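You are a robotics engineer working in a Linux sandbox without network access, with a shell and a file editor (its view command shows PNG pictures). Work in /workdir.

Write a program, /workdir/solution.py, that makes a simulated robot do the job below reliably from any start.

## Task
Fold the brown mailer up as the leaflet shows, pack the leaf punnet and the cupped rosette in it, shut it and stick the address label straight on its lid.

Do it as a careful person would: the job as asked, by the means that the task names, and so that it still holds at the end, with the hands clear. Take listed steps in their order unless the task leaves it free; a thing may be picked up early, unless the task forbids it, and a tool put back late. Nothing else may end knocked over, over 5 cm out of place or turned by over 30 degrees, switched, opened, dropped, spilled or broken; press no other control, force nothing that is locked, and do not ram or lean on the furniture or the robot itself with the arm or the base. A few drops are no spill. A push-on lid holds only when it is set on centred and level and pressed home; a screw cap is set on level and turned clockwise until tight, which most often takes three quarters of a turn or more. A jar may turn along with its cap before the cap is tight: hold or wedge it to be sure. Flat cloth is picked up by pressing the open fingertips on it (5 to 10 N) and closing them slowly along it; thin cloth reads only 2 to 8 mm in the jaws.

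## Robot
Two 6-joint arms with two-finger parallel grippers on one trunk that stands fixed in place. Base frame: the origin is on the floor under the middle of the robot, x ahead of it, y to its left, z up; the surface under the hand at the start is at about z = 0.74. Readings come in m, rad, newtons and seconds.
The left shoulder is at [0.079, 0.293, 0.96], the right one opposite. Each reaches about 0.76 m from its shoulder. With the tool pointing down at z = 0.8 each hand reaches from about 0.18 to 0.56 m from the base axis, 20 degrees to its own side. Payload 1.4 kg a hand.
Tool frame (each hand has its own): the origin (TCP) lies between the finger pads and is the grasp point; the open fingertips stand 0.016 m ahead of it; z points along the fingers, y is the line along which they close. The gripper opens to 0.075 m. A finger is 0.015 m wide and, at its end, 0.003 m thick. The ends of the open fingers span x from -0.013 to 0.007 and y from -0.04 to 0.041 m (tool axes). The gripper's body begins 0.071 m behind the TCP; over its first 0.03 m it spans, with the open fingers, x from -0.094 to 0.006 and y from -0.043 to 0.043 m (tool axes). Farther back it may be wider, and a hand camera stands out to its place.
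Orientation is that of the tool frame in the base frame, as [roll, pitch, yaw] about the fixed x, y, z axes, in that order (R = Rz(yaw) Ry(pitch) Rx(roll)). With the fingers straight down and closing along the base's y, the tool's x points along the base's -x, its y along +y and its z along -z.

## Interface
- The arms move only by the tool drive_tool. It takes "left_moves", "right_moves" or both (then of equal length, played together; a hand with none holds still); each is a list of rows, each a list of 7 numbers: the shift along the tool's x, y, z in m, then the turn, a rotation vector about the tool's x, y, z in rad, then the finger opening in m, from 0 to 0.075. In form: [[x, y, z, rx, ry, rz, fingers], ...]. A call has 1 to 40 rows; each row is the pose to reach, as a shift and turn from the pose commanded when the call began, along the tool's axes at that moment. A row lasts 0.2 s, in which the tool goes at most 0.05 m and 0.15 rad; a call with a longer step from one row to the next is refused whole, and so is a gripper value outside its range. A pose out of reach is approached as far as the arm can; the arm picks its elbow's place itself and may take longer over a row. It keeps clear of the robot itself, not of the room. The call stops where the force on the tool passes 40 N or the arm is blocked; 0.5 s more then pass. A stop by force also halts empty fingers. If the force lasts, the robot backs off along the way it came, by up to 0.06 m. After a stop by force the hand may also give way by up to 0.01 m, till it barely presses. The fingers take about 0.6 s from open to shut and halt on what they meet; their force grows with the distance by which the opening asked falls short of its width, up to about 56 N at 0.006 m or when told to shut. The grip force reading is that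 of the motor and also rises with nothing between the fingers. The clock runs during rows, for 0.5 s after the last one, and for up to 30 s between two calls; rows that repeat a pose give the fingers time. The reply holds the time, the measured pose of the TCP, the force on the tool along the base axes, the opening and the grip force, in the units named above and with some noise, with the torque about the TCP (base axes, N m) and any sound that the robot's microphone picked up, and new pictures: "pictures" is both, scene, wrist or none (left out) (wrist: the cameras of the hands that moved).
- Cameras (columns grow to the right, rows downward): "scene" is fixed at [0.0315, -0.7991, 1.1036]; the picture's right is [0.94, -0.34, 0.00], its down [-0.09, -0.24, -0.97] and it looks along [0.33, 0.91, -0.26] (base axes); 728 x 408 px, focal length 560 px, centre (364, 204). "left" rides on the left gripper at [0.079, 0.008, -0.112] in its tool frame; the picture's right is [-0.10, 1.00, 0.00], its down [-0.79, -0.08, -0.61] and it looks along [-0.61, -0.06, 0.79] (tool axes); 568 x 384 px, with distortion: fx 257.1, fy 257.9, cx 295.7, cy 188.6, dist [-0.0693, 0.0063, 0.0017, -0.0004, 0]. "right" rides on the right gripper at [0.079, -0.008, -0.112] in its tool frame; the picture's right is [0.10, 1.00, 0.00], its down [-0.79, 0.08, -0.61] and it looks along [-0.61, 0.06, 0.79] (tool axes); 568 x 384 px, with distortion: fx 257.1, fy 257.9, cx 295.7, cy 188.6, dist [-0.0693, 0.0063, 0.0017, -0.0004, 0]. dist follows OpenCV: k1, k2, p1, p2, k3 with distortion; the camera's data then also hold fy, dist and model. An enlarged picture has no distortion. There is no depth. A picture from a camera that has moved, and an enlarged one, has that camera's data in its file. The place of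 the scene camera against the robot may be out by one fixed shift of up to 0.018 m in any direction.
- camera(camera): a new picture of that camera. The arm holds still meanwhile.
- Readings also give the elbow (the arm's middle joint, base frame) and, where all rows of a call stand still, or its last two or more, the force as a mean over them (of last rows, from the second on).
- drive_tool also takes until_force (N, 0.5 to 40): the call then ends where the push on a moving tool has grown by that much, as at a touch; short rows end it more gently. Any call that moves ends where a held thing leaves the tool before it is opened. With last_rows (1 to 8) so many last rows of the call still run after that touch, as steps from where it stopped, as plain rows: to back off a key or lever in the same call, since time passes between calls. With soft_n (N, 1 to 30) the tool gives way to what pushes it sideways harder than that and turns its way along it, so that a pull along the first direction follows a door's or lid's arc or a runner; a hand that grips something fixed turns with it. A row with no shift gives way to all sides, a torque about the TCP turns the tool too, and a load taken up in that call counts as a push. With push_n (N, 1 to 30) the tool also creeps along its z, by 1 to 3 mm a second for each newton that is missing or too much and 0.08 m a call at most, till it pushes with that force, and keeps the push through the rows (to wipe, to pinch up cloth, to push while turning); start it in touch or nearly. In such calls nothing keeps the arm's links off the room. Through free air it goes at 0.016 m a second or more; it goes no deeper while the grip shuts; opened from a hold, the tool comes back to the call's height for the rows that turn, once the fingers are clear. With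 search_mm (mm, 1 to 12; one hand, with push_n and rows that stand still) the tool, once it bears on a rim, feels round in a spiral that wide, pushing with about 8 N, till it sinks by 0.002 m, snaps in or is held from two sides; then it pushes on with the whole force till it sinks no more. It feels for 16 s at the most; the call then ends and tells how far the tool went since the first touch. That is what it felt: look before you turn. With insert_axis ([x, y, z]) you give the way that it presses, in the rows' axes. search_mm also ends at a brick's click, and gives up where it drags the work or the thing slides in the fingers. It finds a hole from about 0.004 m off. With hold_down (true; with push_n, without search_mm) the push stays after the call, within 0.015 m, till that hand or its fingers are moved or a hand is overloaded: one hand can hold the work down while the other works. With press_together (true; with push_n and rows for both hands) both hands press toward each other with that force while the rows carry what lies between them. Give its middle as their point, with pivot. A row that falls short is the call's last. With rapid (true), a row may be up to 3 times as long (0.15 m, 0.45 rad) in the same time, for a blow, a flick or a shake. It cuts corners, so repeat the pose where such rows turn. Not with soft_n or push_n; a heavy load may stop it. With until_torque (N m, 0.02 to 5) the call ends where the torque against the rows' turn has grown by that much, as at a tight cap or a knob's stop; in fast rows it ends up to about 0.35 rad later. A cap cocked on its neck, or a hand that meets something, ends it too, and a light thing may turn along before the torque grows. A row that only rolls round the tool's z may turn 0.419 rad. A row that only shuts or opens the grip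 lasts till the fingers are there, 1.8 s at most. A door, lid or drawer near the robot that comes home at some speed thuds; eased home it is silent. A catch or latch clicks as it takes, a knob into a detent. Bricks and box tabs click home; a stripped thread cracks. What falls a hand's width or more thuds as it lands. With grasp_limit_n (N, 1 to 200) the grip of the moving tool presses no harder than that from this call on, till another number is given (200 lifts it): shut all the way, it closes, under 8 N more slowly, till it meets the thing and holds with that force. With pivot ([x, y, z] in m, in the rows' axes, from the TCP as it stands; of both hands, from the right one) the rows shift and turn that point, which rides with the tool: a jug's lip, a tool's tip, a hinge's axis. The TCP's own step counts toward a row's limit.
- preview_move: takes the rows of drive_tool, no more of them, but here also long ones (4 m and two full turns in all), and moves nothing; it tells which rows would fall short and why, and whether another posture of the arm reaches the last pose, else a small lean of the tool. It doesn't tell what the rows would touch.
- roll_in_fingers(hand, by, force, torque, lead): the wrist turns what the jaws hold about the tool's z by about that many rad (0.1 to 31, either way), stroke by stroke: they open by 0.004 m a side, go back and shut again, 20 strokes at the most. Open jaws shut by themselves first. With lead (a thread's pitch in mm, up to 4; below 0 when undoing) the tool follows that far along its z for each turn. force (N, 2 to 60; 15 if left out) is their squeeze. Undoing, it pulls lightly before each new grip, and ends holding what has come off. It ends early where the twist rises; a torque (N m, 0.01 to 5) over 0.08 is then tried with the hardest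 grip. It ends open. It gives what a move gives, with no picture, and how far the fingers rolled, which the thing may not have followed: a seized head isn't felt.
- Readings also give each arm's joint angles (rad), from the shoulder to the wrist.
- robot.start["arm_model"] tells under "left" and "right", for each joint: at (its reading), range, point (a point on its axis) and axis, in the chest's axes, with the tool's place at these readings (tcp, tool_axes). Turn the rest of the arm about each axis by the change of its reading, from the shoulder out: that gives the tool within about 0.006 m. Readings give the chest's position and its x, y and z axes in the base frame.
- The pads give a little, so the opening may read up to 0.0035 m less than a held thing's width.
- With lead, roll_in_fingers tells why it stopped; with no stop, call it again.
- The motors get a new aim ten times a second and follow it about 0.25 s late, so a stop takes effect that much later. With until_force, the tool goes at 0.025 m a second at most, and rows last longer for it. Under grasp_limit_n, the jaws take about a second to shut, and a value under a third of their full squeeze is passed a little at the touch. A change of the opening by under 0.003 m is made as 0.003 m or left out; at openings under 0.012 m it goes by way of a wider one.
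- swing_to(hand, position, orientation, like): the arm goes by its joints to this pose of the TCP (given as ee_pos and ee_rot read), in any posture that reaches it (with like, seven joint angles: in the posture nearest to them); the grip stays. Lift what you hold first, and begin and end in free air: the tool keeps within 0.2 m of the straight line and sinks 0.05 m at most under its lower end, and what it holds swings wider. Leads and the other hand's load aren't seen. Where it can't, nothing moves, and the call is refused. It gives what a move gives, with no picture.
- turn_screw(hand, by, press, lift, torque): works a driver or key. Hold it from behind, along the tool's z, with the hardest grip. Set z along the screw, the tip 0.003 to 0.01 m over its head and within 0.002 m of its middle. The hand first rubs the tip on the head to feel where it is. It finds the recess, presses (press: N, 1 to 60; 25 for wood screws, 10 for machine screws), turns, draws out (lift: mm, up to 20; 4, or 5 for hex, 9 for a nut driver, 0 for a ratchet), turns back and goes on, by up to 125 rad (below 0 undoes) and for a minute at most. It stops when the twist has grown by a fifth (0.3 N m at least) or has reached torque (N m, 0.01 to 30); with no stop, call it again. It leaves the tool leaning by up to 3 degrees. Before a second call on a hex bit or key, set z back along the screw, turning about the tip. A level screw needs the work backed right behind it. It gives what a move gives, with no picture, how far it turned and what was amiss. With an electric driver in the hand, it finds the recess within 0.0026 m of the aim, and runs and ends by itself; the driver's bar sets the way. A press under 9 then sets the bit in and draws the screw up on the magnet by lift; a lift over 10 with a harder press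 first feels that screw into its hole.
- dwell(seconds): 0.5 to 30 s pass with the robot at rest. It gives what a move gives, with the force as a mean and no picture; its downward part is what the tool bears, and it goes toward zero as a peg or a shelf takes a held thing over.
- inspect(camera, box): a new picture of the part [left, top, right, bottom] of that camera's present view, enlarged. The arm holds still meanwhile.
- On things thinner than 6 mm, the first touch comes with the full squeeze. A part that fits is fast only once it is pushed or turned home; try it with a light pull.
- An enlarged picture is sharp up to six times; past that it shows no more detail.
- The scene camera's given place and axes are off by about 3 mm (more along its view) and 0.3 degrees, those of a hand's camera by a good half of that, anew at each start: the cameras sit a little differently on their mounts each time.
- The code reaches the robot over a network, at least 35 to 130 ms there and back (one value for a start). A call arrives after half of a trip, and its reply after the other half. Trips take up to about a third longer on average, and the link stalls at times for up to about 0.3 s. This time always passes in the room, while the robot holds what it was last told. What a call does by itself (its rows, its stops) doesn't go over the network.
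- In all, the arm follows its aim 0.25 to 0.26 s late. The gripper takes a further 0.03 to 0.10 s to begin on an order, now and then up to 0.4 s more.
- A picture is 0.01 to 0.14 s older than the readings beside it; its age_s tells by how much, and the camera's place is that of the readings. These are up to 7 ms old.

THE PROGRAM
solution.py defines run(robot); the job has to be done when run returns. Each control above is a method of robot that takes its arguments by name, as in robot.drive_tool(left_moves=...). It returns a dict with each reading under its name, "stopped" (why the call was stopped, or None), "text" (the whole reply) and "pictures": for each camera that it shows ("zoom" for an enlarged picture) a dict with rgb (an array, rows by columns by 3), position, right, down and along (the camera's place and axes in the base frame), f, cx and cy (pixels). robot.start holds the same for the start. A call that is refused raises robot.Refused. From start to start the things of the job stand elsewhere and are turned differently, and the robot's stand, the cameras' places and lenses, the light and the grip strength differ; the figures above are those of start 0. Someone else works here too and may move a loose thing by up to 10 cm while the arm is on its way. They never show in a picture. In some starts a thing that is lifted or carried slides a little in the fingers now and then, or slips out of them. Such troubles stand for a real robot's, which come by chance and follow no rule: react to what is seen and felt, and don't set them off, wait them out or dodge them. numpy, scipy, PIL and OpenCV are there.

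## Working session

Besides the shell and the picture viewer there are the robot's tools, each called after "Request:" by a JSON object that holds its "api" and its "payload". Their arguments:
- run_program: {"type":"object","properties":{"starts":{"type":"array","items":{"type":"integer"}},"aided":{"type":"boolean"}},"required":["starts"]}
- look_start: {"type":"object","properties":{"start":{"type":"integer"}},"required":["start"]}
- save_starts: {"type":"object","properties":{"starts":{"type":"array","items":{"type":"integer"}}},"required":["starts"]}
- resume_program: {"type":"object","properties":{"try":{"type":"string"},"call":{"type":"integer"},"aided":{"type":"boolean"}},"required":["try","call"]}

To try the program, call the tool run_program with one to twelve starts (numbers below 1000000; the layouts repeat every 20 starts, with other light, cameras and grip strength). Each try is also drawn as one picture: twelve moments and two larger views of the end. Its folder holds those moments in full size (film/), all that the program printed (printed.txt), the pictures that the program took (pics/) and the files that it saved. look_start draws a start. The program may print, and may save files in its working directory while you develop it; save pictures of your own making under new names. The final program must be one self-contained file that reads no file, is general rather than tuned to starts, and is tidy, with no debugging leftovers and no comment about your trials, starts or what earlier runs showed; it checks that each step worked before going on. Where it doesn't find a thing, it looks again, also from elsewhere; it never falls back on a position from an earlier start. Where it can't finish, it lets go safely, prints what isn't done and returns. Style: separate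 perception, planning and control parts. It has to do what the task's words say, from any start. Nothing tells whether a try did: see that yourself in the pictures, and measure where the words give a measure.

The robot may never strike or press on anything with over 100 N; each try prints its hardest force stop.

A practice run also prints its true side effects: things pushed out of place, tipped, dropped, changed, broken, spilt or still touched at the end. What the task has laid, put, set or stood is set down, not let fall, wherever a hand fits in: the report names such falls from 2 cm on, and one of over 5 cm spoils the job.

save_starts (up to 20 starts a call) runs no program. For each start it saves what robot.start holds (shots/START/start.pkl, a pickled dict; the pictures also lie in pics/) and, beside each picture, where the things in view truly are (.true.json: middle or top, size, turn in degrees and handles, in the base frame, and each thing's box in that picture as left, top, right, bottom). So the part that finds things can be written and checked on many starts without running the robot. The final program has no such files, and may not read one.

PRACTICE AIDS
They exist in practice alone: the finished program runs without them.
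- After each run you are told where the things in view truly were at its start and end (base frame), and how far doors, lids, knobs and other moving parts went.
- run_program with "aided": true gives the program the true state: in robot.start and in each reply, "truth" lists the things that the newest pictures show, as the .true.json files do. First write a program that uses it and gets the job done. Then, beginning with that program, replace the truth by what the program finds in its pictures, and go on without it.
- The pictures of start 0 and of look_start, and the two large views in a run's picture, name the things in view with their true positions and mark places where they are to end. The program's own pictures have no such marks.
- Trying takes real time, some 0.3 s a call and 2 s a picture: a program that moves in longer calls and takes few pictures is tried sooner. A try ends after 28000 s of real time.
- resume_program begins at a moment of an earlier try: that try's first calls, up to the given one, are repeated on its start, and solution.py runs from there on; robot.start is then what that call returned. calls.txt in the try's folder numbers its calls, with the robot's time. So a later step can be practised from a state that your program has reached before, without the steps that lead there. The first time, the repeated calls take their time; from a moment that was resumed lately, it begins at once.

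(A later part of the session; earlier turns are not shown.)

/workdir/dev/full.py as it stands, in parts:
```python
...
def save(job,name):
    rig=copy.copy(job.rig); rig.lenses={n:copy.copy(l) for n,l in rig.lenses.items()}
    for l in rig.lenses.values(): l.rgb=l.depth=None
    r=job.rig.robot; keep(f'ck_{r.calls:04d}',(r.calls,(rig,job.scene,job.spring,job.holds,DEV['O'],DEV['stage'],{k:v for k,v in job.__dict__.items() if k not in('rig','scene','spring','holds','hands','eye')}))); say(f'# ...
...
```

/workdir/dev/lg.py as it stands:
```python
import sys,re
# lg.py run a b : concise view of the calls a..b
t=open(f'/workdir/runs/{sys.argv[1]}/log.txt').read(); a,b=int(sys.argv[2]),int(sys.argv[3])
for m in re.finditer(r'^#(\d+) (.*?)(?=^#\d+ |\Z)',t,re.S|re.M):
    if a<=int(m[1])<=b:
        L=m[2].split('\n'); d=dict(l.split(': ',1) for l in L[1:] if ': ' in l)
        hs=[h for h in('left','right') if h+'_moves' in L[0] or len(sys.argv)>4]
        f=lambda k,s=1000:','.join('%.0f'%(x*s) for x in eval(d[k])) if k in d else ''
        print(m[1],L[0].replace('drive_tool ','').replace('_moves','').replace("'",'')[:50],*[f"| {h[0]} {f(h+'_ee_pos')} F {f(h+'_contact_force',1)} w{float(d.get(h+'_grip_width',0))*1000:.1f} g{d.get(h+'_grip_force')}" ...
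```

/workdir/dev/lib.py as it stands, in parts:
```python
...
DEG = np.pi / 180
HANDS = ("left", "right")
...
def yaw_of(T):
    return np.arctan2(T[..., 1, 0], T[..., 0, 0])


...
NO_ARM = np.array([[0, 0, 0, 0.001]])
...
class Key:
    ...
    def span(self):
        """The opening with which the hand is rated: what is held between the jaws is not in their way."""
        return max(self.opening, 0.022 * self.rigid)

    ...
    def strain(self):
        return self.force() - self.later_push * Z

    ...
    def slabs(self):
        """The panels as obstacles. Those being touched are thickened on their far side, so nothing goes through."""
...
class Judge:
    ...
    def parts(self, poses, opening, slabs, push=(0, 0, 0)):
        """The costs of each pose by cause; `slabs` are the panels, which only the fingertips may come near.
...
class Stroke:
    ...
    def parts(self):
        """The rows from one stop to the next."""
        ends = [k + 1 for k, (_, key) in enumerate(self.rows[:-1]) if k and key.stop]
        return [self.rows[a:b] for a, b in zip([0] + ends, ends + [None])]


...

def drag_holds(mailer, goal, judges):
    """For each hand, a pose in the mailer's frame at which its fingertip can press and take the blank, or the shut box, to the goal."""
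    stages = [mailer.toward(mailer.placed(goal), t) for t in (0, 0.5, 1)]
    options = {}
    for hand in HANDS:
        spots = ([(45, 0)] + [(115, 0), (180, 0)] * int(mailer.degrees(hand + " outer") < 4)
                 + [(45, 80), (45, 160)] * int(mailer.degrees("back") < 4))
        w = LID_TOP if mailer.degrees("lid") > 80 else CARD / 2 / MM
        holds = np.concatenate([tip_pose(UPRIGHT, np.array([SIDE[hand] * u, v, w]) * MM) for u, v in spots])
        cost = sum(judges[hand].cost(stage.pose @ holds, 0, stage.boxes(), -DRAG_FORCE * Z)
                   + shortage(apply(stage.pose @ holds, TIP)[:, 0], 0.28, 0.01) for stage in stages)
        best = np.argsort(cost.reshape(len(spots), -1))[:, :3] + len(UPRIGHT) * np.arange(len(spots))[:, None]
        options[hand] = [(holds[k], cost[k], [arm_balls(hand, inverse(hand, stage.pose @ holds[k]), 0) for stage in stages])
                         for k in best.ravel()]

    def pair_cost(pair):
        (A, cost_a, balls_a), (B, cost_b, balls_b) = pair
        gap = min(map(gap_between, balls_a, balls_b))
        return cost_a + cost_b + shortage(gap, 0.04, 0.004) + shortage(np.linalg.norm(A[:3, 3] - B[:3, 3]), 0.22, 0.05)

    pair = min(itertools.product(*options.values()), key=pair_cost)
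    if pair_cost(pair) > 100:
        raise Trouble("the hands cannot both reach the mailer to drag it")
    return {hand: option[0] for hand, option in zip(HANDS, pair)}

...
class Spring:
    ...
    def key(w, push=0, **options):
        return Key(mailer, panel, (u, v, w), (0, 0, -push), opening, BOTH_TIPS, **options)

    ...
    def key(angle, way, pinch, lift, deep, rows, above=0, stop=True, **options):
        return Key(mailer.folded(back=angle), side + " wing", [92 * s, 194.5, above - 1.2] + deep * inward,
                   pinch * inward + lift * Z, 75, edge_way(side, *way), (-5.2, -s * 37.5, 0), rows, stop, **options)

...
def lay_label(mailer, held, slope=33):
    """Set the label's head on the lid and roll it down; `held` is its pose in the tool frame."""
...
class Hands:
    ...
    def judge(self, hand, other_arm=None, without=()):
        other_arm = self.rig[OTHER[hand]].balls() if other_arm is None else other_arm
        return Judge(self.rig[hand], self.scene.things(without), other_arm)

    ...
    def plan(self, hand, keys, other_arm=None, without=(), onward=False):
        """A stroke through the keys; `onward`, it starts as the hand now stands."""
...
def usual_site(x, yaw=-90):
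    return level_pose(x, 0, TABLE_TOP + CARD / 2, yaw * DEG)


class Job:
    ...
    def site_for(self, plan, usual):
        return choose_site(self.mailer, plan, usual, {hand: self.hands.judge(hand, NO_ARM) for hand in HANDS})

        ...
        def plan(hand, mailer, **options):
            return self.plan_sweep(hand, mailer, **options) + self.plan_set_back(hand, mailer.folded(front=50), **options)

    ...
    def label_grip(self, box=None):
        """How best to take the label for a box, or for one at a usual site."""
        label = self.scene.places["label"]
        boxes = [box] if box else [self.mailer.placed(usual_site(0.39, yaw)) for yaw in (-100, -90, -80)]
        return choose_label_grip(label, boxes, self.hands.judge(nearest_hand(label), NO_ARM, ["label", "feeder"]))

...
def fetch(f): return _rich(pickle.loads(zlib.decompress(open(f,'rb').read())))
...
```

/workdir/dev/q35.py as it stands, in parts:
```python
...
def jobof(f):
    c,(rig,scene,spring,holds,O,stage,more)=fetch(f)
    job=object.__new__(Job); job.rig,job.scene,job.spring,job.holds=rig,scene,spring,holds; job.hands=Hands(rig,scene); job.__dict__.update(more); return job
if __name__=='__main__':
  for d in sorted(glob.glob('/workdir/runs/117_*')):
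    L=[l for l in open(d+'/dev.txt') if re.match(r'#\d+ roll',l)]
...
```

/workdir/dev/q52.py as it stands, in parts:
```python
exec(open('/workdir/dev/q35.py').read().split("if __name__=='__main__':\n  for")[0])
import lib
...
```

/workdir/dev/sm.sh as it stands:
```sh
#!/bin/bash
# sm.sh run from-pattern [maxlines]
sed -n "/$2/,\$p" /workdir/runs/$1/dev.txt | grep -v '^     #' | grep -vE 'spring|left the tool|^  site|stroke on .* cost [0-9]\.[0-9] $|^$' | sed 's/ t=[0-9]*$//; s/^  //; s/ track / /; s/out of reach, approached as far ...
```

```bash
cd /workdir/dev; ./sm.sh 126_start76 'pack' 120 170; cat ../src/l_eye.py | sed -n 100,203p; cat ../src/d_things.py ../src/h_goods.py
```

```text
#520 pack 
#520 bring left (378 -20 -80)
#530 r2 s=0.50 F=90 B=90 T=4 (374 -20 0 -79.3) |    
#538 put_in rosette
#540 look rosette 0.03 r=0.54 (474 326 148)
#543 l2 s=0.53 F=90 B=90 T=3 (370 -17 -0 -79.7) |    
#547 look rosette 0.01 r=0.41 (474 325 169)
#564 r2 s=0.52 F=89 B=90 T=3 (371 -17 -0 -79.8) |    
#568 put_in rosette
#570 look rosette 0.03 r=0.54 (469 326 -106)
#573 l2 s=0.55 F=90 B=90 (371 -16 -0 -79.7) |    
#575 look rosette 0.01 r=0.40 (470 325 121)
#583 l2 s=0.53 F=89 B=90 (371 -16 0 -79.7) |    
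#597 l2 s=0.53 F=90 B=90 (371 -16 -0 -79.7) |    
#599 look rosette 0.03 r=0.48 (371 20 143)
#599 put_in punnet
#601 look punnet 0.03 r=0.38 (422 241 -32)
#604 l2 s=0.50 F=90 B=90 (371 -16 -0 -79.7) |    
#606 look punnet 0.01 r=0.37 (421 241 -32)
#623 r2 s=0.51 F=90 B=90 (372 -17 0 -79.6) |    
#627 put_in punnet
#629 look punnet 0.03 r=0.43 (407 243 -32)
#632 l2 s=0.55 F=90 B=90 (371 -16 -0 -79.7) |    
#634 look punnet 0.01 r=0.37 (406 244 -32)
#645 l2 s=0.44 F=89 B=90 (371 -16 1 -79.7) |    
#661 l2 s=0.52 F=90 B=90 (372 -16 -0 -79.8) |    
#664 look punnet 0.03 r=0.38 (381 -42 11)
#667 l2 s=0.51 F=90 B=90 (372 -16 -0 -79.8) |    
#667 set_wing left
#679 l2 s=0.54 F=90 B=90 L=-3 (368 -16 0 -80.2) |    
#696 l2 s=0.53 F=90 B=90 L=-3 lw=92 (366 -17 -0 -79.3) |    
#696 set_wing right
#710 r2 s=0.53 F=90 B=90 L=-3 lw=92 (366 -17 0 -79.6) |    
#727 r2 s=0.51 F=91 B=90 lw=92 rw=90 (364 -14 1 -80.4) |    
#727 bend_flap 
#732 r2 s=0.61 F=90 B=91 L=59 lw=92 rw=90 (363 -15 -0 -80.4) |    
#745 l2 s=0.59 F=90 B=91 L=64 lw=92 rw=90 (363 -14 -0 -80.6) |    
#756 r2 s=0.58 F=90 B=91 L=54 T=11 lw=92 rw=90 (375 -12 -0 -79.9) |    
#756 tuck_flap 
#794 l2 s=0.65 F=91 B=91 L=85 T=90 lw=92 rw=90 (376 -12 1 -75.1) |    
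#794 knock left
#801 l2 s=0.67 F=90 B=91 L=81 T=100 lw=92 rw=90 (342 -22 1 -74.5) |    
#813 r2 s=0.60 F=90 B=90 L=86 T=90 lw=92 rw=90 (342 -22 0 -74.7) |    
#817 stick_label 
#819 look label 0.03 r=0.48 (328 -428 -82)
TROUBLE the hands cannot both reach the mailer to drag it
#826 r2 s=0.61 F=90 B=90 L=91 T=90 lw=92 rw=90 (342 -22 0 -74.6) |    
#830 stick_label 
#832 look label 0.03 r=0.48 (329 -428 -82)
TROUBLE the hands cannot both reach the mailer to drag it
#839 r2 s=0.61 F=90 B=90 L=91 T=90 lw=92 rw=90 (342 -22 0 -74.6) |    
#843 stick_label 
#845 look label 0.03 r=0.47 (328 -428 -82)
TROUBLE the hands cannot both reach the mailer to drag it
#852 r2 s=0.62 F=90 B=90 L=91 T=90 lw=92 rw=90 (342 -22 0 -74.6) |    
#856 stick_label 
#858 look label 0.03 r=0.48 (328 -427 -82)
TROUBLE the hands cannot both reach the mailer to drag it
#865 r2 s=0.61 F=90 B=90 L=91 T=90 lw=92 rw=90 (342 -22 0 -74.6) |    
#869 stick_label 
#871 look label 0.03 r=0.48 (328 -428 -82)
TROUBLE the hands cannot both reach the mailer to drag it
#878 r2 s=0.61 F=90 B=90 L=92 T=90 lw=92 rw=90 (342 -22 0 -74.6) |    
#882 stick_label 
#884 look label 0.03 r=0.47 (329 -428 -82)
TROUBLE the hands cannot both reach the mailer to drag it
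#891 r2 s=0.61 F=90 B=90 L=92 T=90 lw=92 rw=90 (342 -21 0 -74.6) |    
#895 giveup
#895 end real 5527
            fit = fit_blank(picture, blank, doubt * DEG)
            if fit.matched > 130 and fit.share > 0.35:
                self.rig.lenses["scene"].pose = picture.pose @ place_camera(Sighting(picture, fit, 0), blank)
                self.rig.fixed_cameras = ["scene"]

    def survey(self):
        """Calibrate the arms and the fixed camera on the flat blank, and find the things round it."""
        for hand in HANDS:
            self.hands.park(hand, OPEN)
        for hand in HANDS:
            self.calibrate_arm(hand)
            self.hands.park(hand)
        self.place_scene_camera()
        self.find_leaflet()
        for name in USUAL_SIDE:
            self.find(name)
        self.find_board()
        self.scene.unexplored.remove("table top")

    def find_board(self):
        """Find the board that the goods stand on."""
        middle = level_pose(*np.mean([self.scene.places[name][:2, 3] for name in GOODS], axis=0), BOARD_TOP, 0)
        picture = self.look_down_at(self.free_hand(middle), middle[:3, 3], 0.33)
        self.scene.places["board"] = LOOKS["board"].search([picture], middle, (0.06, 0.06), np.pi)[0]

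    def find_leaflet(self):
        """Find where the leaflet stands; till then the arms keep off the whole far side of the table."""
        pictures = [self.rig.look("scene")]
        for hand in HANDS:
            s = SIDE[hand]
            pictures.append(self.look_down_at(hand, [0.6, -s * 0.05, 0.76], 0.45, [-1, -s * 0.4, 1]))
            self.hands.park(hand)
        T, rating = LOOKS["leaflet"].search(pictures, level_pose(0.68, 0, TABLE_TOP, -np.pi / 2), (0.35, 0.2), 50 * DEG)
        if rating > 0.3:
            self.scene.places["leaflet"] = T
            self.scene.unexplored.remove("far side")

    def find(self, name):
        """Look for a thing where it was last seen, and then all over the table; tell the hand that is nearest to it."""
        usual = USUAL_SIDE[name]
        spots = [(x, -SIDE[hand] * y) for hand in (usual, OTHER[usual]) for x, y in OUTER_SPOTS]
        last = self.scene.places.get(name)
        if last is not None and self.look_closely(name, last, 0.03):
            return nearest_hand(self.scene.places[name])
        for x, y in ([] if last is None else [last[:2, 3]]) + spots:
            frame = level_pose(x, y, FEEDER_TOP if name == "label" else BOARD_TOP, -np.pi / 2)
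            picture = self.look_down_at(self.free_hand(frame), frame[:3, 3], 0.33)
            guess, _ = LOOKS[name].search([picture], frame, (0.27, 0.22), np.pi)
            if self.look_closely(name, guess, 0.012):
                return nearest_hand(self.scene.places[name])
        raise Trouble(f"the {name} was not found")

    def free_hand(self, T):
        """The hand nearest to a pose, with the other one out of its way."""
        hand = nearest_hand(T)
        if np.linalg.norm((self.rig[OTHER[hand]].tip() - T[:3, 3])[:2]) < 0.3:
            self.hands.park(OTHER[hand])
        return hand

    def look_closely(self, name, guess, reach):
        """Whether the thing lies within reach of the guess; if so, its place is noted."""
        if name in GOODS:
            guess = level_pose(*guess[:2, 3], self.scene.level_at(guess), yaw_of(guess))
        T = self.examine(self.free_hand(guess), name, guess, reach, [Z])
        if T is not None:
            self.scene.places[name] = T
        return T is not None

    def examine(self, hand, name, guess, reach, bearings=(None,), turn=np.pi):
        """The pose of a thing near the guess, as seen from one of the bearings, or from where the hand is; or None."""
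        look = LOOKS[name]
        corners = apply(guess, (min(look.radius, 0.075) + reach) * np.c_[(*grid((-1, 1), (-1, 1)), np.zeros(4))])
        for bearing in bearings:
            if bearing is not None:
                self.aim(hand, corners, 0.22, bearing)
            T, rating = look.search([self.zoom(hand, corners)], guess, (reach, reach), turn)
            if rating > 0.17:
                return T
        return None

    def track(self, hand, spreads, reach, others, bearings=TRACKING_BEARINGS):
        """Measure where the mailer is and how it is folded, from as many bearings as it takes (None: from where the hand is).

        `spreads` tells by how many degrees some creases may be out, and `others` are states that it may be in instead.
        """
        expected, s = self.scene.mailer.placed(self.scene.mailer.site()), SIDE[hand]
        points = borders(expected)[0]
        watched = points[borders_of(["base", "front", "back", *spreads])]
        pictures = []
        for bearing in bearings:
            with contextlib.suppress(Trouble):
                if bearing is not None:
                    self.aim(hand, watched, 0.28, expected.site()[:3, :3] @ np.multiply(bearing, (s, 1, 1)))
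            pictures += [self.zoom(camera, points) for camera in ([hand] if pictures else [hand, *self.rig.fixed_cameras])]
            tracker = best_fit(pictures, [expected, *others], spreads, self.scene.things(), reach)
            if tracker.sure():
                break
        if tracker.support() < 0.3:
            raise Trouble("the mailer is not where it was expected")
        self.scene.mailer = tracker.mailer


def nearest_hand(T):
    return "left" if T[1, 3] > 0 else "right"


# ======================================================================
# Perception: the other things, by their patterns of colour
# ======================================================================

def tint(rgb, blur):
    """Brightness and two hues on a log scale, so that differences do not depend on the light."""
    mix = np.array([[0.2, 0.25, 0.15], [1.3, -1.3, 0], [0.4, 0.4, -0.8]], np.float32)
    return np.log(cv2.GaussianBlur(rgb.astype(np.float32), (0, 0), blur) + 12) @ mix.T


class Look:
    """How a thing looks: patches (u, v, width, length, colour) on a ground, in mm; one without a length is a disc.

    At each scale, coarse to fine, it is told by pairs of nearby points whose colours differ.
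    """

    def __init__(self, ground, patches, scales, plane=np.eye(4)):
        self.scales, self.plane = np.array(scales) * MM, plane
        self.radius = max(np.hypot(abs(u) + width / 2, abs(v) + length / 2) for u, v, width, length, _ in patches) * MM
        cell = self.scales[-1] / 2
        steps = np.arange(-self.radius - 3 * self.scales[0], self.radius + 3 * self.scales[0], cell)
        us, vs = np.meshgrid(steps / MM, steps / MM)
        canvas = np.full(us.shape + (3,), ground)
        for u, v, width, length, colour in patches:
            inside = np.maximum(np.abs(us - u) / width, np.abs(vs - v) / length) if length else np.hypot(us - u, vs - v) / width
            canvas[inside < 0.5] = colour
        self.pairs = [self._pairs(tint(canvas, 0.6 * scale / cell), steps[0], cell, scale) for scale in self.scales]

    def _pairs(self, painting, corner, cell, scale):
        u, v, turn = grid(*[np.arange(-self.radius, self.radius, scale / 2)] * 2, np.arange(8) * np.pi / 8)
        middles, halves = np.c_[u, v], scale * np.c_[np.cos(turn), np.sin(turn)]
        ends = np.stack([middles + halves, middles - halves])
        differences = np.subtract(*sample(painting, (ends - corner) / cell))
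        strengths = np.linalg.norm(differences, axis=1)
        left, chosen = np.flatnonzero(strengths > 0.16), []
        while len(left):
            chosen.append(left[strengths[left].argmax()])
            left = left[np.linalg.norm(middles[left] - middles[chosen[-1]], axis=1) > 2.1 * scale]
        return apply(self.plane, np.pad(ends[:, chosen], ((0, 0), (0, 0), (0, 1)))), differences[chosen]

    def rate(self, pictures, poses, level):
        """How well the pictures show the thing at each pose, up to 1."""
        ends, wanted = self.pairs[level]
        size = np.linalg.norm(wanted, axis=1)
        total, count = 0, 0.3 * len(size)
        for picture in pictures:
            local = (inv(picture.pose) @ poses).astype(np.float32)
            distance = np.median(np.linalg.norm(local[:, :3, 3], axis=1))
            image = tint(picture.rgb, max(0.5 * self.scales[level] * picture.focal[0] / distance, 0.5))
            points = [apply(local, end).astype(np.float32) for end in ends]
            found = sample(image, picture.pixels(points[0])) - sample(image, picture.pixels(points[1]))
            along = (found * wanted).sum(2) / size
            astray = np.sqrt(np.maximum((found ** 2).sum(2) - along ** 2, 0))
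            seen = picture.sees((points[0] + points[1]) / 2)
            total += (np.tanh(1.5 * np.maximum(along - 0.7 * astray, -0.2 * size) / size) * seen).sum(1)
            count += seen.sum(1)
        return total / count

    def refine(self, pictures, poses):
        """The best pose near the given ones, and its rating."""
        last = len(self.scales) - 1
        for level, step in [*enumerate(self.scales / 2), (last, self.scales[-1] / 4), (last, self.scales[-1] / 10)]:
            u, v, turn = grid(*[np.arange(-2, 3) * step] * 3)
            tried = poses[:, None] @ level_pose(u, v, 0, turn / self.radius)
            ratings = self.rate(pictures, tried.reshape(-1, 4, 4), level).reshape(len(poses), -1)
            best = np.argsort(-ratings.max(1))[:1 + len(poses) // 3]
            poses = tried[best, ratings[best].argmax(1)]
        return poses[0], ratings.max()

    def search(self, pictures, frame, reach, turn):
        """The best pose within (u, v) `reach` and the angle `turn` of a frame, and its rating."""
        step = 1.3 * self.scales[0]
        u, v, yaw = grid(*(np.linspace(-span, span, 2 * int(span / by) + 1) * (span >= by)
                           for span, by in ((reach[0], step), (reach[1], step), (turn, 1.5 * step / self.radius))))
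        poses = frame @ level_pose(u, v, 0, yaw)
        ratings = np.concatenate([self.rate(pictures, part, 0) for part in np.array_split(poses, 1 + len(poses) // 20000)])
        return self.refine(pictures, poses[np.argsort(-ratings)[:24]])


WOOD, BOARD, KRAFT, WHITE = (118, 98, 75), (88, 64, 47), (190, 160, 118), (240, 242, 240)
LABEL_PATCHES = [(0, 0, 62, 72, WHITE), (0, 0, 50, 22, (208, 210, 208)), (0, -24, 42, 13, (150, 152, 152)),
                 (0, 26.5, 62, 19, (91, 152, 94)), (0, 26.5, 52, 7, (150, 190, 150))]
LEAVES = [(u, 0, 14, 38, colour) for u, colour in ((-28, (120, 160, 90)), (-9, (220, 155, 145)), (10, (140, 165, 175)),
                                                   (28, (135, 105, 130)))]
LOOKS = {
    "leaflet": Look((125, 105, 85), [(0, 159, 430, 318, (205, 192, 168))], (24, 12, 6), pose(rot_x(np.pi / 2 - LEAFLET_LEAN), np.zeros(3))),
    "label": Look(WOOD, [(0, 50.5, 118, 109, (90, 94, 98)), *LABEL_PATCHES], (9, 4, 2, 1)),
    "loose label": Look(KRAFT, LABEL_PATCHES, (6, 3, 1.5, 1)),
    "board": Look(WOOD, [(0, 0, 130, 220, BOARD), (0, -50, 80, 48, (150, 135, 120)), (0, 50, 42, 0, (140, 100, 92))], (12, 6, 3)),
    "punnet": Look(BOARD, [(0, 0, 85, 52, (180, 135, 88)), (0, 0, 81, 48, (95, 72, 52)), *LEAVES], (7, 3.5, 1.6, 1),
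                   shift(0.017 * Z)),
    "rosette": Look(BOARD, [(0, 0, 49, 0, (170, 165, 150)), (0, 0, 45.5, 0, (85, 76, 64)), (0, 0, 35, 0, (155, 95, 95))],
                    (6, 3, 1.5, 1), shift(0.019 * Z))}


# ======================================================================
# Planning: the goods
# ======================================================================

class Good:
    """A thing to pack. It stands on the origin of its frame, and the jaws take it across its y axis (mm, N, degrees).

    It is set down with a slight tilt, which keeps the thick part of the outer finger off the side wall.
    """

    def __init__(self, size, symmetry, squeeze, place, tilt, grip, lean):
        self.size, self.squeeze = np.array(size) * MM, squeeze
        low_edge = self.size[1] / 2 * abs(np.sin(tilt * DEG))
        self.place = pose(rot_y(tilt * DEG) @ rot_z(np.pi / 2), [place * MM, 0, CARD / 2 + low_edge])
        self.grip = tip_pose(rot_y(-lean * DEG) @ DOWN, np.array(grip) * MM)
        self.turns = pose(rot_z(np.arange(symmetry) * 2 * np.pi / symmetry), np.zeros(3))


POISES = tip_pose(rot_y(np.array([5, -5, -15, -25]) * DEG) @ DOWN, 0.05 * Z)
GOODS = {"rosette": Good((48, 48, 23), 24, 3, -36, 12, (0, 0, 8), 34),
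         "punnet": Good((85, 52, 17), 2, 4, 27, -10, (-2, 0, 5), 30)}


def choose_poise(good, place, judge):
    """The good's frame, turned as suits the hand; a pose just above it that is as upright as the arm allows; their cost."""
    frames = place @ good.turns
    cost = np.array([judge.cost(frames @ poise, OPEN, {}) + 3 * k for k, poise in enumerate(POISES)])
    cost += sum(judge.cost(shift(height * Z) @ frames @ good.grip, OPEN, {}) for height in (0, 0.06))
    k, turn = np.unravel_index(cost.argmin(), cost.shape)
    return frames[turn], frames[turn] @ POISES[k], cost.min()


def set_in(mailer, good, packed=()):
    """The way of a good down into the box, to the right of those at the `packed` poses, and back out of the flap's way."""
    u = max([good.place[0, 3], *(min(T[0, 3] + 0.06, 0.04) for T in packed)])
    T = shift((u - good.place[0, 3]) * X) @ good.place @ good.grip
    return [Key(mailer, "base", apply(T, TIP) / MM + (0, v, w), opening=good.size[1] / MM, ways=T[:3, :3])
            for v, w in ((-45, 90), (0, 78), (0, 8), (7, 5), (7, -1))]
```

View /workdir/runs/126_start78/film.png

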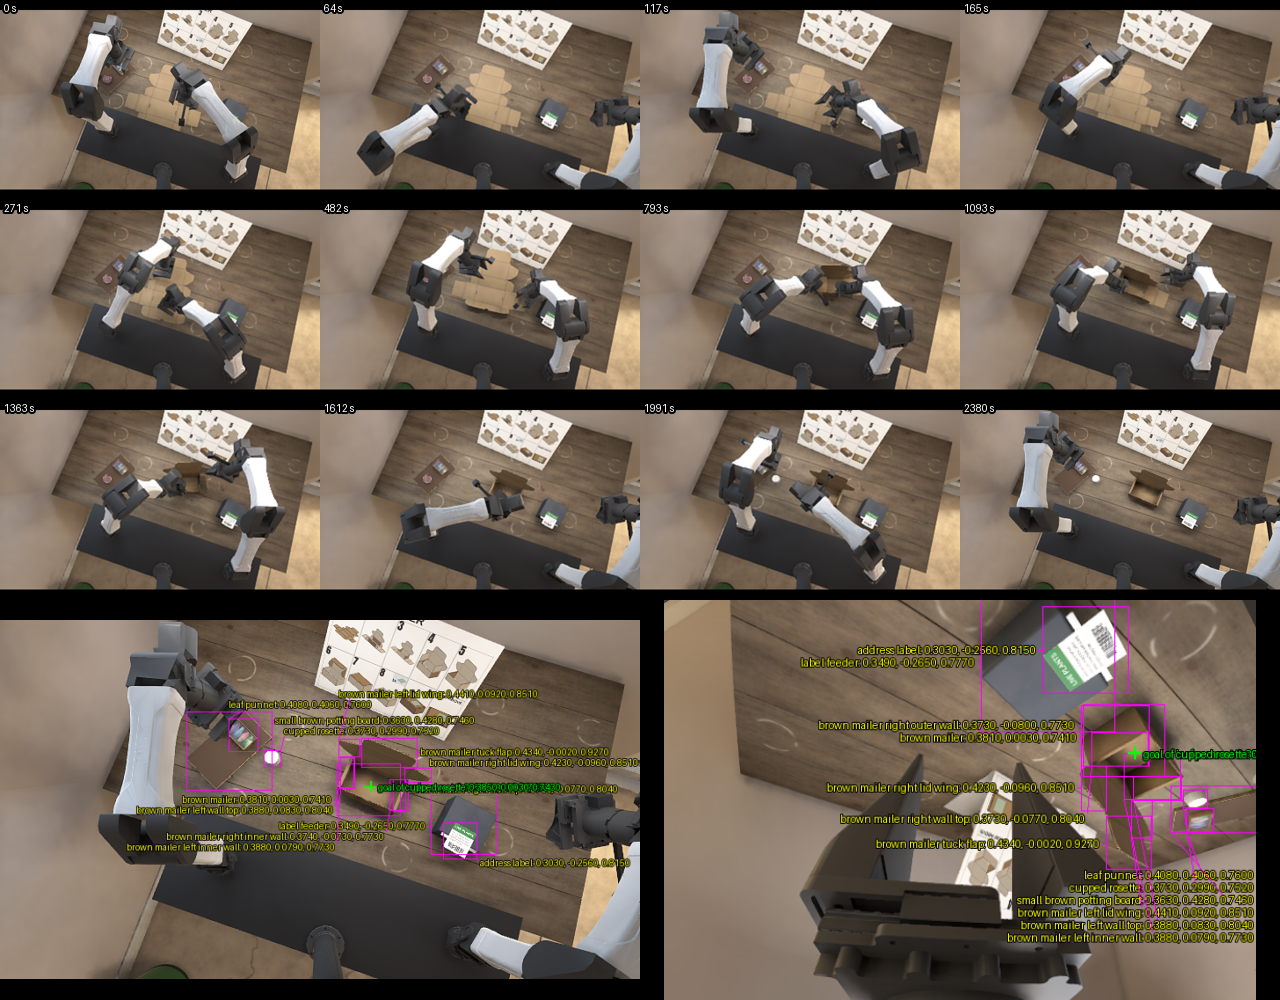

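```bash
cd /workdir/dev; python3 - <<'EOF'
from lib import *
from PIL import Image
ims=[]
for c in (498,500,562,474):
    n,pics,frame,reach,turn,t,O=fetch('/workdir/runs/126_start78/lk_%04d.pkz'%c)
    ims.append(pics[0].rgb); print(pics[0].rgb.shape)
Image.fromarray(np.vstack([np.hstack(ims[:2]),np.hstack(ims[2:])])).save('/tmp/a.png')
EOF
python3 lg.py 126_start78 474 486 | cut -c1-220; python3 lg.py 126_start76 547 558 | cut -c1-220; grep -l "left the tool\|has slipped" ../runs/*/printed.txt
```

```text
(384, 568, 3)
(383, 568, 3)
(383, 568, 3)
(383, 568, 3)
474 inspect {camera: left, box: 4}
475 {left: 18} | l 352,452,807 F 1,1,-1 w74.8 g0.0
476 {left: 8} | l 352,453,772 F 0,-2,1 w74.8 g0.1
477 {left: 2} | l 352,450,772 F 1,1,-2 w74.8 g0.1
478 {left: 10, grasp_limit_n: 3} | l 351,449,772 F 1,1,0 w46.6 g7.0
479 {left: 11} | l 351,446,830 F 0,0,-2 w46.6 g7.0
480 {left: 30} | l 413,311,870 F -0,-0,-1 w18.6 g0.0 stopped in row 10 (left hand): the held thing left the tool; the commanded pose is now the
481 {left: 20, right: 20} | l 327,34,862 F 1,0,0 w0.0 g40.3 | r 344,-387,1034 F -1,1,-1 w27.0 g0.1
482 inspect {camera: left, box: 4}
483 inspect {camera: scene, box: 4}
484 {left: 5} | l 326,34,861 F 0,1,2 w0.0 g41.0
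485 {left: 4, grasp_limit_n: 200} | l 324,36,860 F 1,0,1 w27.0 g0.0
486 {left: 10} | l 285,25,921 F 0,0,-2 w27.0 g0.1
547 inspect {camera: left, box: 4}
548 {left: 18} | l 462,343,805 F 0,-0,2 w74.9 g0.1
549 {left: 2} | l 464,340,805 F -2,-1,0 w74.9 g0.0
550 {left: 8} | l 463,340,771 F -0,-0,1 w74.9 g0.1
551 {left: 2} | l 462,337,769 F -2,0,1 w74.9 g0.1
552 {left: 2} | l 463,337,770 F -2,-1,1 w74.9 g0.0
553 {left: 2} | l 466,336,772 F 0,1,-2 w74.9 g0.1
554 {left: 2} | l 465,339,771 F 3,1,-1 w74.9 g0.0
555 {left: 10, grasp_limit_n: 3} | l 465,339,772 F 2,1,-2 w47.4 g2.1
556 {left: 11} | l 464,340,832 F 0,-0,-1 w39.7 g0.0 stopped in row 11 (left hand): the held thing left the tool; the commanded pose is now the
557 {left: 5} | l 464,340,832 F 1,0,-0 w11.5 g0.0
558 {left: 4, grasp_limit_n: 200} | l 464,340,832 F 1,-0,-0 w27.2 g0.1
../runs/047_start1/printed.txt
../runs/055_start1/printed.txt
../runs/062_start1/printed.txt
../runs/063_start1/printed.txt
../runs/065_start1/printed.txt
../runs/126_start76/printed.txt
../runs/126_start78/printed.txtTraceback (most recent call last):
  File "<stdin>", line 7, in <module>
    return _nx.concatenate(arrs, 1, dtype=dtype, casting=casting)
           ~~~~~~~~~~~~~~~^^^^^^^^^^^^^^^^^^^^^^^^^^^^^^^^^^^^^^^
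ValueError: all the input array dimensions except for the concatenation axis must match exactly, but along dimension 0, the array at index 0 has size 384 and the array at index 1 has size 383
```

```bash
cd /workdir/dev; python3 - <<'EOF'
from lib import *
from PIL import Image
ims=[]
for c in (498,500,562,474):
    n,pics,frame,reach,turn,t,O=fetch('/workdir/runs/126_start78/lk_%04d.pkz'%c)
    ims.append(pics[0].rgb[:383])
Image.fromarray(np.vstack([np.hstack(ims[:2]),np.hstack(ims[2:])])).save('/tmp/a.png')
EOF
sed -n '/^class Rig/,$p' ../src/f_ctl.py; grep -h "^ *4\(78\|79\|80\)\b" -A1 ../runs/126_start78/calls.txt | cut -c1-400
```

```text
class Rig:
    """Moves the hands along true poses and takes pictures with true camera poses."""

    def __init__(self, robot):
        self.robot = robot
        self.arms = {h: Arm(h, robot.start) for h in HANDS}
        self.reply = robot.start
        self.lenses = {name: Picture(data) for name, data in robot.start["pictures"].items()}
        self.mounts = {hand: inv(read_pose(robot.start, hand)) @ self.lenses[hand].pose for hand in HANDS}
        self.fixed_cameras, self.clicks = [], 0

    def __getitem__(self, hand):
        return self.arms[hand]

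    def play(self, tracks, openings=None, pushes=None, carrying=False, **options):
        """Run one true pose a row for each hand in `tracks`; shorter tracks wait at their end."""
        count = max(len(track) for track in tracks.values())
        commands = {}
        for hand, track in tracks.items():
            arm = self.arms[hand]
            widths = (openings or {}).get(hand, arm.opening)
            widths = list(np.atleast_1d(widths))
            forces = list(np.atleast_2d((pushes or {}).get(hand, arm.push)))
            rows = zip(*((list(items) + [items[-1]] * count)[:count] for items in (track, forces, widths)))
            commands[hand] = [(arm.command_for(T, F), float(np.clip(w, 0, OPEN))) for T, F, w in rows]
        return self._drive(commands, carrying, options)

    def _drive(self, commands, carrying, options):
        while any(commands.values()):
            commands, moves = self._within_row_limits(commands), {}
            for hand, rows in commands.items():
                arm = self.arms[hand]
                back = inv(arm.commanded)
                moves[hand + "_moves"] = [[*map(float, untwist(back @ T)), w] for T, w in rows[:40]]
                arm.commanded, arm.opening = rows[:40][-1]
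            self._take(self.robot.drive_tool(**moves, **options))
            text, done = self.reply["text"], 40
            let_go = re.search(r"stopped in row (\d+).*left the tool", text)
            if let_go and not carrying:
                count = len(next(iter(commands.values())))
                done = min(int(let_go[1]), count - 1)
                for hand, arm in self.arms.items():
                    commands.setdefault(hand, [(arm.commanded, arm.opening)] * count)
                    arm.commanded = read_pose(self.reply, hand)
            elif self.reply["stopped"] or "short" in text:
                for hand in HANDS:
                    if self.reply["stopped"]:
                        self.arms[hand].start_afresh()
                    elif hand + " hand out of reach" in text:
                        self._anchor(hand)
                return False
            commands = {hand: rows[done:] for hand, rows in commands.items()}
        return True

    def _anchor(self, hand):
        """After a row fell short the commanded pose is unknown: make it the measured one."""
        self.arms[hand].start_afresh()
        with contextlib.suppress(self.robot.Refused):
            self._take(self.robot.swing_to(hand=hand, position=self.reply[hand + "_ee_pos"], orientation=self.reply[hand + "_ee_rot"]))

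    def _within_row_limits(self, commands):
        last = {h: self.arms[h].commanded for h in commands}
        split = {h: [] for h in commands}
        for rows in zip(*commands.values()):
            steps = [untwist(inv(last[h]) @ T) for h, (T, _) in zip(commands, rows)]
            parts = int(max(max(np.linalg.norm(s[:3]) / 0.047, np.linalg.norm(s[3:]) / 0.14) for s in steps)) + 1
            for h, (T, width) in zip(commands, rows):
                split[h] += [(blend(last[h], T, k / parts, np.zeros(3)), width) for k in range(1, parts + 1)]
                last[h] = T
        return split

    def _take(self, reply):
        self.reply = reply
        self.clicks += "heard: click" in reply["text"]
        for arm in self.arms.values():
            arm.update(reply)

    def line(self, hand, poses, speed):
        """Rows that take the fingertips straight through the given poses, at `speed` in m/s."""
        rows, last = [], self.arms[hand].goal
        for T in poses:
            way = np.linalg.norm(apply(T, TIP) - apply(last, TIP))
            turn = np.linalg.norm(to_rotvec(last[:3, :3].T @ T[:3, :3]))
            count = int(max(way / (0.2 * speed), turn / min(0.11, 1.2 * speed))) + 1
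            rows += [blend(last, T, k / count) for k in range(1, count + 1)]
            last = T
        return rows

    def swing(self, hand, poses):
        """Rows that go through the given poses evenly in the joints, with a halt at each corner."""
        rows, last = [], inverse(hand, self.arms[hand].goal)
        for T in poses:
            q = inverse(hand, T)
            count = int(np.abs(q - last).max() / 0.08) + 1
            rows += rows[-1:] + [forward(hand, last + (q - last) * k / count) for k in range(1, count + 1)]
            last = q
        return rows

    def eased(self, hand, rows):
        """The same rows with a gentle end."""
        before = rows[-2] if len(rows) > 1 else self.arms[hand].goal
        return rows[:-1] + [blend(before, rows[-1], t) for t in (0.6, 0.9, 1.0, 1.0)]

    def settle(self, hand, tolerance=0.0008, tries=4, limit=0.03):
        """Trim the commands till the fingertips are where they were sent."""
        arm = self.arms[hand]
        for _ in range(tries):
            if np.linalg.norm(arm.lag()) < tolerance:
                return True
            arm.trim(limit=limit)
            self.play({hand: [arm.goal] * 2})
        return np.linalg.norm(arm.lag()) < tolerance

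    def grip(self, hand, opening, rows=4, **options):
        return self.play({hand: [self.arms[hand].goal] * rows}, {hand: opening}, **options)

    def pinch(self, hand):
        """Shut the jaws hard. They keep to the width that they first met, so on a thing that gives they are told anew."""
        self.grip(hand, 0, rows=5)
        for _ in range(3):
            if self.arms[hand].squeeze < 30:
                self.grip(hand, 0.0035, rows=3)
                self.grip(hand, 0, rows=5)

    def dwell(self, seconds):
        self._take(self.robot.dwell(seconds=seconds))

    def look(self, camera, box=None):
        """A new picture, enlarged if a box is given, with the true pose of its camera."""
        if box is None:
            picture = Picture(self.robot.camera(camera=camera)["pictures"][camera])
        else:
            picture = Picture(self.robot.inspect(camera=camera, box=[int(b) for b in box])["pictures"]["zoom"])
        picture.hand = camera if camera in HANDS else None
        if picture.hand:
            arm = self.arms[camera]
            picture.joints, picture.sense, picture.load = arm.joints, arm.sense, arm.load(arm.joints, arm.push)
            picture.mount = inv(forward(camera, arm.joints)) @ picture.pose
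        picture.pose = self.camera(camera).pose
        picture.hide(self.body())
        return picture

    def body(self):
        """The balls that hide things from the cameras."""
        return np.vstack([ARM_FEET, *(np.vstack([arm.balls(), moved_balls(arm.tool(), RAIL_BALLS)])
                                      for arm in self.arms.values())])

    def camera(self, name):
        """A camera's lens, at the pose that it now has."""
        camera = copy.copy(self.lenses[name])
        if name in HANDS:
            camera.pose = self.arms[name].tool() @ self.arms[name].calibration.mount_error @ self.mounts[name]
        return camera
478 1714.4 s drive_tool
479 1717.4 s drive_tool
480 1721.7 s drive_tool
481 1726.5 s drive_tool
```

View /tmp/a.png

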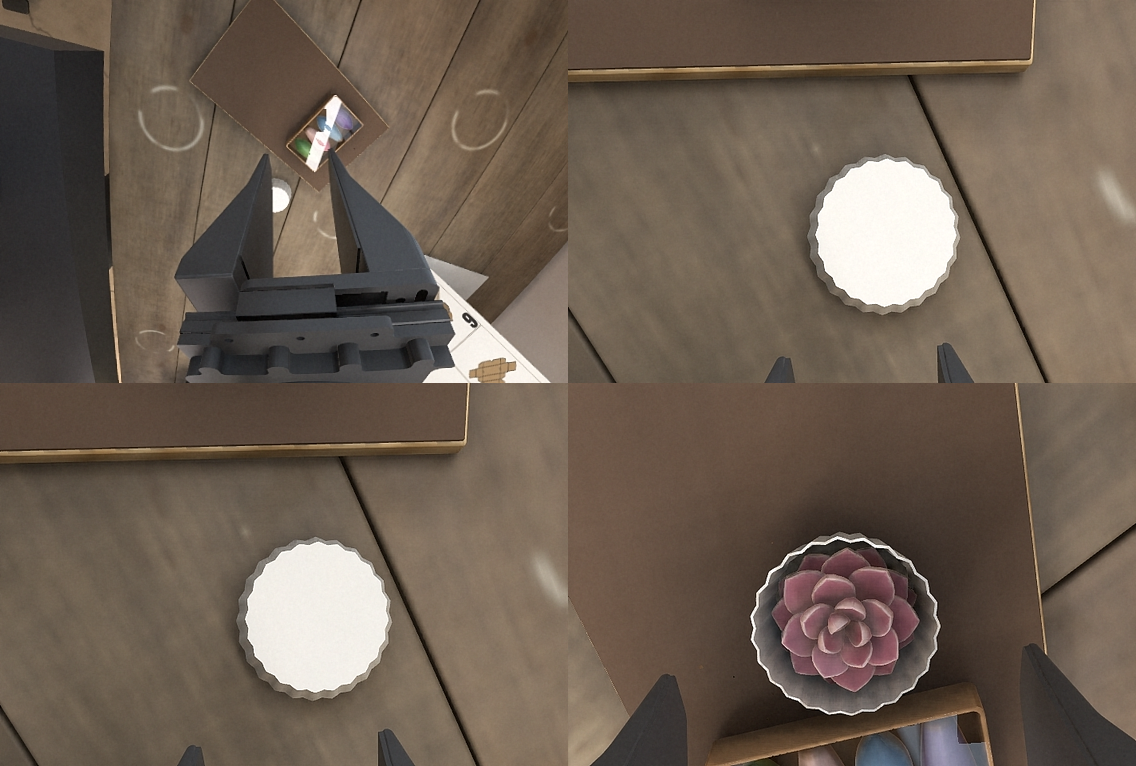

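```bash
cd /workdir/dev; cat > q53.py <<'EOF'
exec(open('/workdir/dev/q35.py').read().split("if __name__=='__main__':\n  for")[0])
job=jobof('/workdir/runs/126_start76/ck_0830.pkz'); M=job.mailer
_,held,least=job.label_grip(); g,h2,c=job.label_grip(M); print(least,c)
J=job.hands.judge('right',NO_ARM)
for h in (held,h2):
  for s in (33,42,51):
    S=job.hands.plan('right',lay_label(M,h,s),NO_ARM); print(s,S.cost,[{k:round(float(v[0]),1) for k,v in J.parts(T[None],key.span(),key.slabs(),key.strain()).items() if v[0]>0.5} for T,key in (S.corners[0],S.corners[-1])])
site,best=job.site_for(lambda box,**o:[job.hands.plan('right',lay_label(box,held),NO_ARM,**o)],usual_site(0.4)); print((site[:2,3]*1000).round(),yaw_of(site)/DEG,best)
import lib,inspect
src=open('/workdir/src/e_stroke.py').read().split('def drag_holds')[1]
exec('def dh'+src.replace('    if pair_cost(pair) > 100:','    print(pair_cost(pair),pair[0][1],pair[1][1],min(map(gap_between,pair[0][2],pair[1][2])))\n    if 0:'))
dh(M,site,{h:job.hands.judge(h,NO_ARM) for h in HANDS})
EOF
python3 q53.py; ./sm.sh 126_start75 'bend_flap' 30 170; ./sm.sh 126_start83 'curl right' 30 170; ./sm.sh 126_start77 'set_ear right back' 12 170;  ./sm.sh 126_start79 'scoop' 14 170; ./sm.sh 126_start76 'sweep' 40 170
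```

```text
9.95503763559281 126.04147724274918
33 663.9274639158156 [{'joints': 0.9, 'right shoulder': 107.5}, {'joints': 1.6, 'plinth': 104.8, 'right shoulder': 115.6}]
42 4.1241449287226555 [{}, {'joints': 0.6, 'right shoulder': 0.6}]
51 3.998615803793216 [{'joints': 0.5}, {'joints': 0.8}]
33 13.679932537040585 [{'joints': 0.8}, {'joints': 1.5, 'plinth': 2.5, 'right shoulder': 2.5}]
42 1.6529499212608876 [{}, {}]
51 0.9859356919808725 [{}, {}]
[390. -20.] -75.0 1.2899639243676844
229.65263503027322 1.0215166226179573e-05 1.0215166226179573e-05 -0.01969923027626975
#631 bend_flap 
#636 l2 s=0.66 F=90 B=91 L=60 lw=92 rw=87 (390 -7 0 -102.2) |    
#650 r2 s=0.66 F=90 B=90 L=61 lw=92 rw=87 (389 -6 -0 -102.2) |    
#652 left stroke on lid cost 109.9 {'joints': 104}
TROUBLE the left hand has no room for its next stroke
#659 r2 s=0.62 F=90 B=91 L=35 lw=92 rw=87 (359 -1 -1 -100.5) |    
#663 bend_flap 
#675 l2 s=0.60 F=90 B=90 L=37 lw=92 rw=87 (360 -1 -0 -100.4) |    
#680 l2 s=0.65 F=90 B=90 L=60 T=-3 lw=92 rw=87 (360 -1 0 -100.4) |    
#696 r2 s=0.63 F=91 B=91 L=61 T=-3 lw=92 rw=87 (360 -1 -0 -100.2) |    
#697 left stroke on lid cost 20.0 {'command': 10}
#707 l2 s=0.63 F=90 B=91 L=54 T=12 lw=92 rw=87 (373 5 -0 -103.0) |    
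#707 tuck_flap 
#747 r2 s=0.64 F=90 B=91 L=87 T=90 lw=92 rw=87 (376 3 -0 -106.5) |    
#751 stick_label 
#753 look label 0.03 r=0.49 (438 -359 -126)
#776 l5 s=0.58 F=91 B=91 L=88 T=93 lw=92 rw=87 (377 3 0 -106.4) |    
#778 look loose label 0.01 r=0.46 (374 -17 -105)
#803 r2 s=0.64 F=91 B=90 L=88 T=93 lw=92 rw=87 (375 4 0 -106.7) |    
#818 l2 s=0.60 F=90 B=90 L=87 T=90 lw=92 rw=87 (375 3 -1 -106.5) |    
#824 look loose label 0.03 r=0.63 (370 -23 -107)
#828 end real 5245
#394 curl right
#394 bring left (428 40 -95)
#404 r2 s=0.50 F=90 B=90 rfe=94 rbe=97 (429 38 -0 -94.9) |    
#404 straighten_lid right
#414 r2 s=0.51 F=90 B=89 rfe=94 rbe=97 (429 39 -1 -94.7) |    
TROUBLE the right arm finds no free way
#430 r5 s=0.51 F=90 B=89 rfe=94 rbe=97 (428 40 -0 -94.7) |    
#430 curl right
#452 r5 s=0.50 F=90 B=89 ro=52 rt=49 ri=10 rfe=94 rbe=97 (429 41 -1 -94.5) |    
#452 roll right
flat w8.5 moved -0.4 calls 1
~~ 468 heard: click
flat w8.7 moved 0.5 calls 1
#487 r5 s=0.53 F=91 B=90 ri=100 (429 41 -0 -94.1) |    
#487 pack 
#487 bring left (378 -0 -95)
#496 r2 s=0.54 F=91 B=90 (373 -0 -0 -95.5) |    
#504 put_in rosette
#506 look rosette 0.03 r=0.52 (416 274 -133)
#509 l2 s=0.53 F=90 B=90 (374 1 -0 -95.6) |    
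#512 look rosette 0.01 r=0.44 (415 274 -163)
#520 l2 s=0.51 F=90 B=90 (374 1 0 -95.7) |    
#531 l2 s=0.50 F=90 B=90 (373 2 -0 -95.6) |    
#533 look rosette 0.03 r=0.49 (381 36 112)
#533 put_in punnet
#535 look punnet 0.03 r=0.41 (505 313 113)
#538 l2 s=0.51 F=90 B=90 (372 1 0 -95.1) |    
#542 look punnet 0.01 r=0.41 (506 315 113)
#553 l2 s=0.41 F=90 B=90 (373 1 0 -95.2) |    
#570 l2 s=0.49 F=90 B=90 (376 0 0 -95.4) |    
#179 set_ear right back
#179 bring left (403 40 -100)
#180 left stroke on base cost 13.6 {'command': 16}
#196 r2 s=0.53 F=89 B=81 lbe=-10 rbe=-10 (398 46 -0 -99.7) |    
#196 right stroke on right back ear cost 16.3 {'right wing': 4}
!! 204 FORCE at 40 N 
TROUBLE a move was stopped: FORCE at 40 N 
#213 r3 s=0.50 F=89 B=84 lbe=-10 rbe=55 (398 46 -1 -99.8) |    
#213 set_ear right back
#229 r2 s=0.52 F=89 B=86 lbe=-10 rbe=95 (399 47 -1 -99.4) |    
#229 set_ear right front
#244 r2 s=0.53 F=89 B=85 lbe=-10 rfe=96 rbe=95 (399 47 -1 -99.3) |    
#66 scoop 
#88 r5 s=0.19  (291 -107 -0 -81.6) |   the mailer is not where it was expected 
TROUBLE the mailer is not where it was expected
#99 r4 s=0.58 lw=-28 (305 -123 -0 -76.0) |    
#103 scoop 
#118 r2 s=0.62 lw=-28 (307 -120 -0 -84.1) |    
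#124 r2 s=0.58 lw=-28 (307 -122 -0 -84.1) |    
#124 right stroke on right wing cost 11.0 
#148 r3 s=0.59 B=34 (306 -121 -1 -84.0) |    
#148 sweep 
#168 l2 s=0.60 B=33 (349 -101 -1 -77.0) |    
#191 l2 s=0.54 F=51 B=29 (348 -102 -1 -77.0) |    
#191 set_back 
#213 l2 s=0.49 F=50 B=85 lbe=-7 rbe=-8 (349 -102 -0 -77.0) |    
#99 sweep 
#120 l3 s=0.60 B=32 (331 -22 -0 -83.7) |    
#132 l2 s=0.60 B=31 (336 -8 -0 -83.5) |    
#144 l2 s=0.60 B=31 (336 -6 -0 -83.6) |    
#156 l2 s=0.60 B=31 (336 -6 -0 -83.6) |    
TROUBLE the mailer could not be dragged to where there is room
#165 r3 s=0.61 B=31 (336 -7 -1 -83.5) |    
#169 sweep 
#184 l2 s=0.61 B=31 (340 -90 -0 -80.3) |    
#197 l2 s=0.61 B=31 (341 -65 -0 -80.3) |    
#219 l3 s=0.54 F=49 B=28 (341 -65 -0 -80.6) |    
#219 set_back 
#242 l3 s=0.50 F=49 B=88 lbe=-12 rbe=-12 (341 -65 -0 -80.4) |    
#242 fold_sides 
#245 set_ear left back
#245 bring right (378 -80 -85)
TROUBLE the front wall is not between the fingers
#268 r4 s=0.51 F=48 B=85 L=-3 lbe=-14 rbe=-12 (333 -58 -0 -78.4) |    
#272 set_ear left back
#272 bring right (353 -80 -90)
#289 l2 s=0.50 F=89 B=82 lbe=-14 rbe=-12 (341 -84 -0 -90.6) |    
#289 left stroke on left back ear cost 16.2 {'left wing': 3}
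#300 l2 s=0.46 F=90 B=88 lbe=97 rbe=-12 (343 -85 0 -92.0) |    
#300 set_ear left front
#319 l4 s=0.50 F=89 B=88 lfe=96 lbe=97 rbe=-12 (344 -85 -1 -91.9) |    
#319 curl left
#319 bring right (415 -80 -80)
#328 l2 s=0.52 F=89 B=85 lfe=97 lbe=97 rbe=-12 (414 -79 -0 -78.3) |    
#349 l5 s=0.51 F=89 B=84 lo=52 lt=46 li=6 lfe=96 lbe=97 rbe=-12 (415 -77 -1 -79.5) |    
#349 roll left
#368 l5 s=0.52 F=90 B=87 lo=52 lt=46 li=6 lfe=97 lbe=97 rbe=-12 (414 -76 -1 -78.9) |    
flat w8.6 moved 0.0 calls 1
~~ 383 heard: click
flat w8.6 moved -0.8 calls 1
#402 l5 s=0.55 F=89 B=88 rbe=-12 (414 -77 -1 -78.9) |    
#402 set_ear right back
#402 bring left (403 40 -100)
#422 r3 s=0.51 F=91 B=90 rbe=-12 (404 42 -0 -100.4) |    
#437 r2 s=0.48 F=89 B=89 rbe=94 (400 44 -0 -99.7) |    
#437 set_ear right front
```

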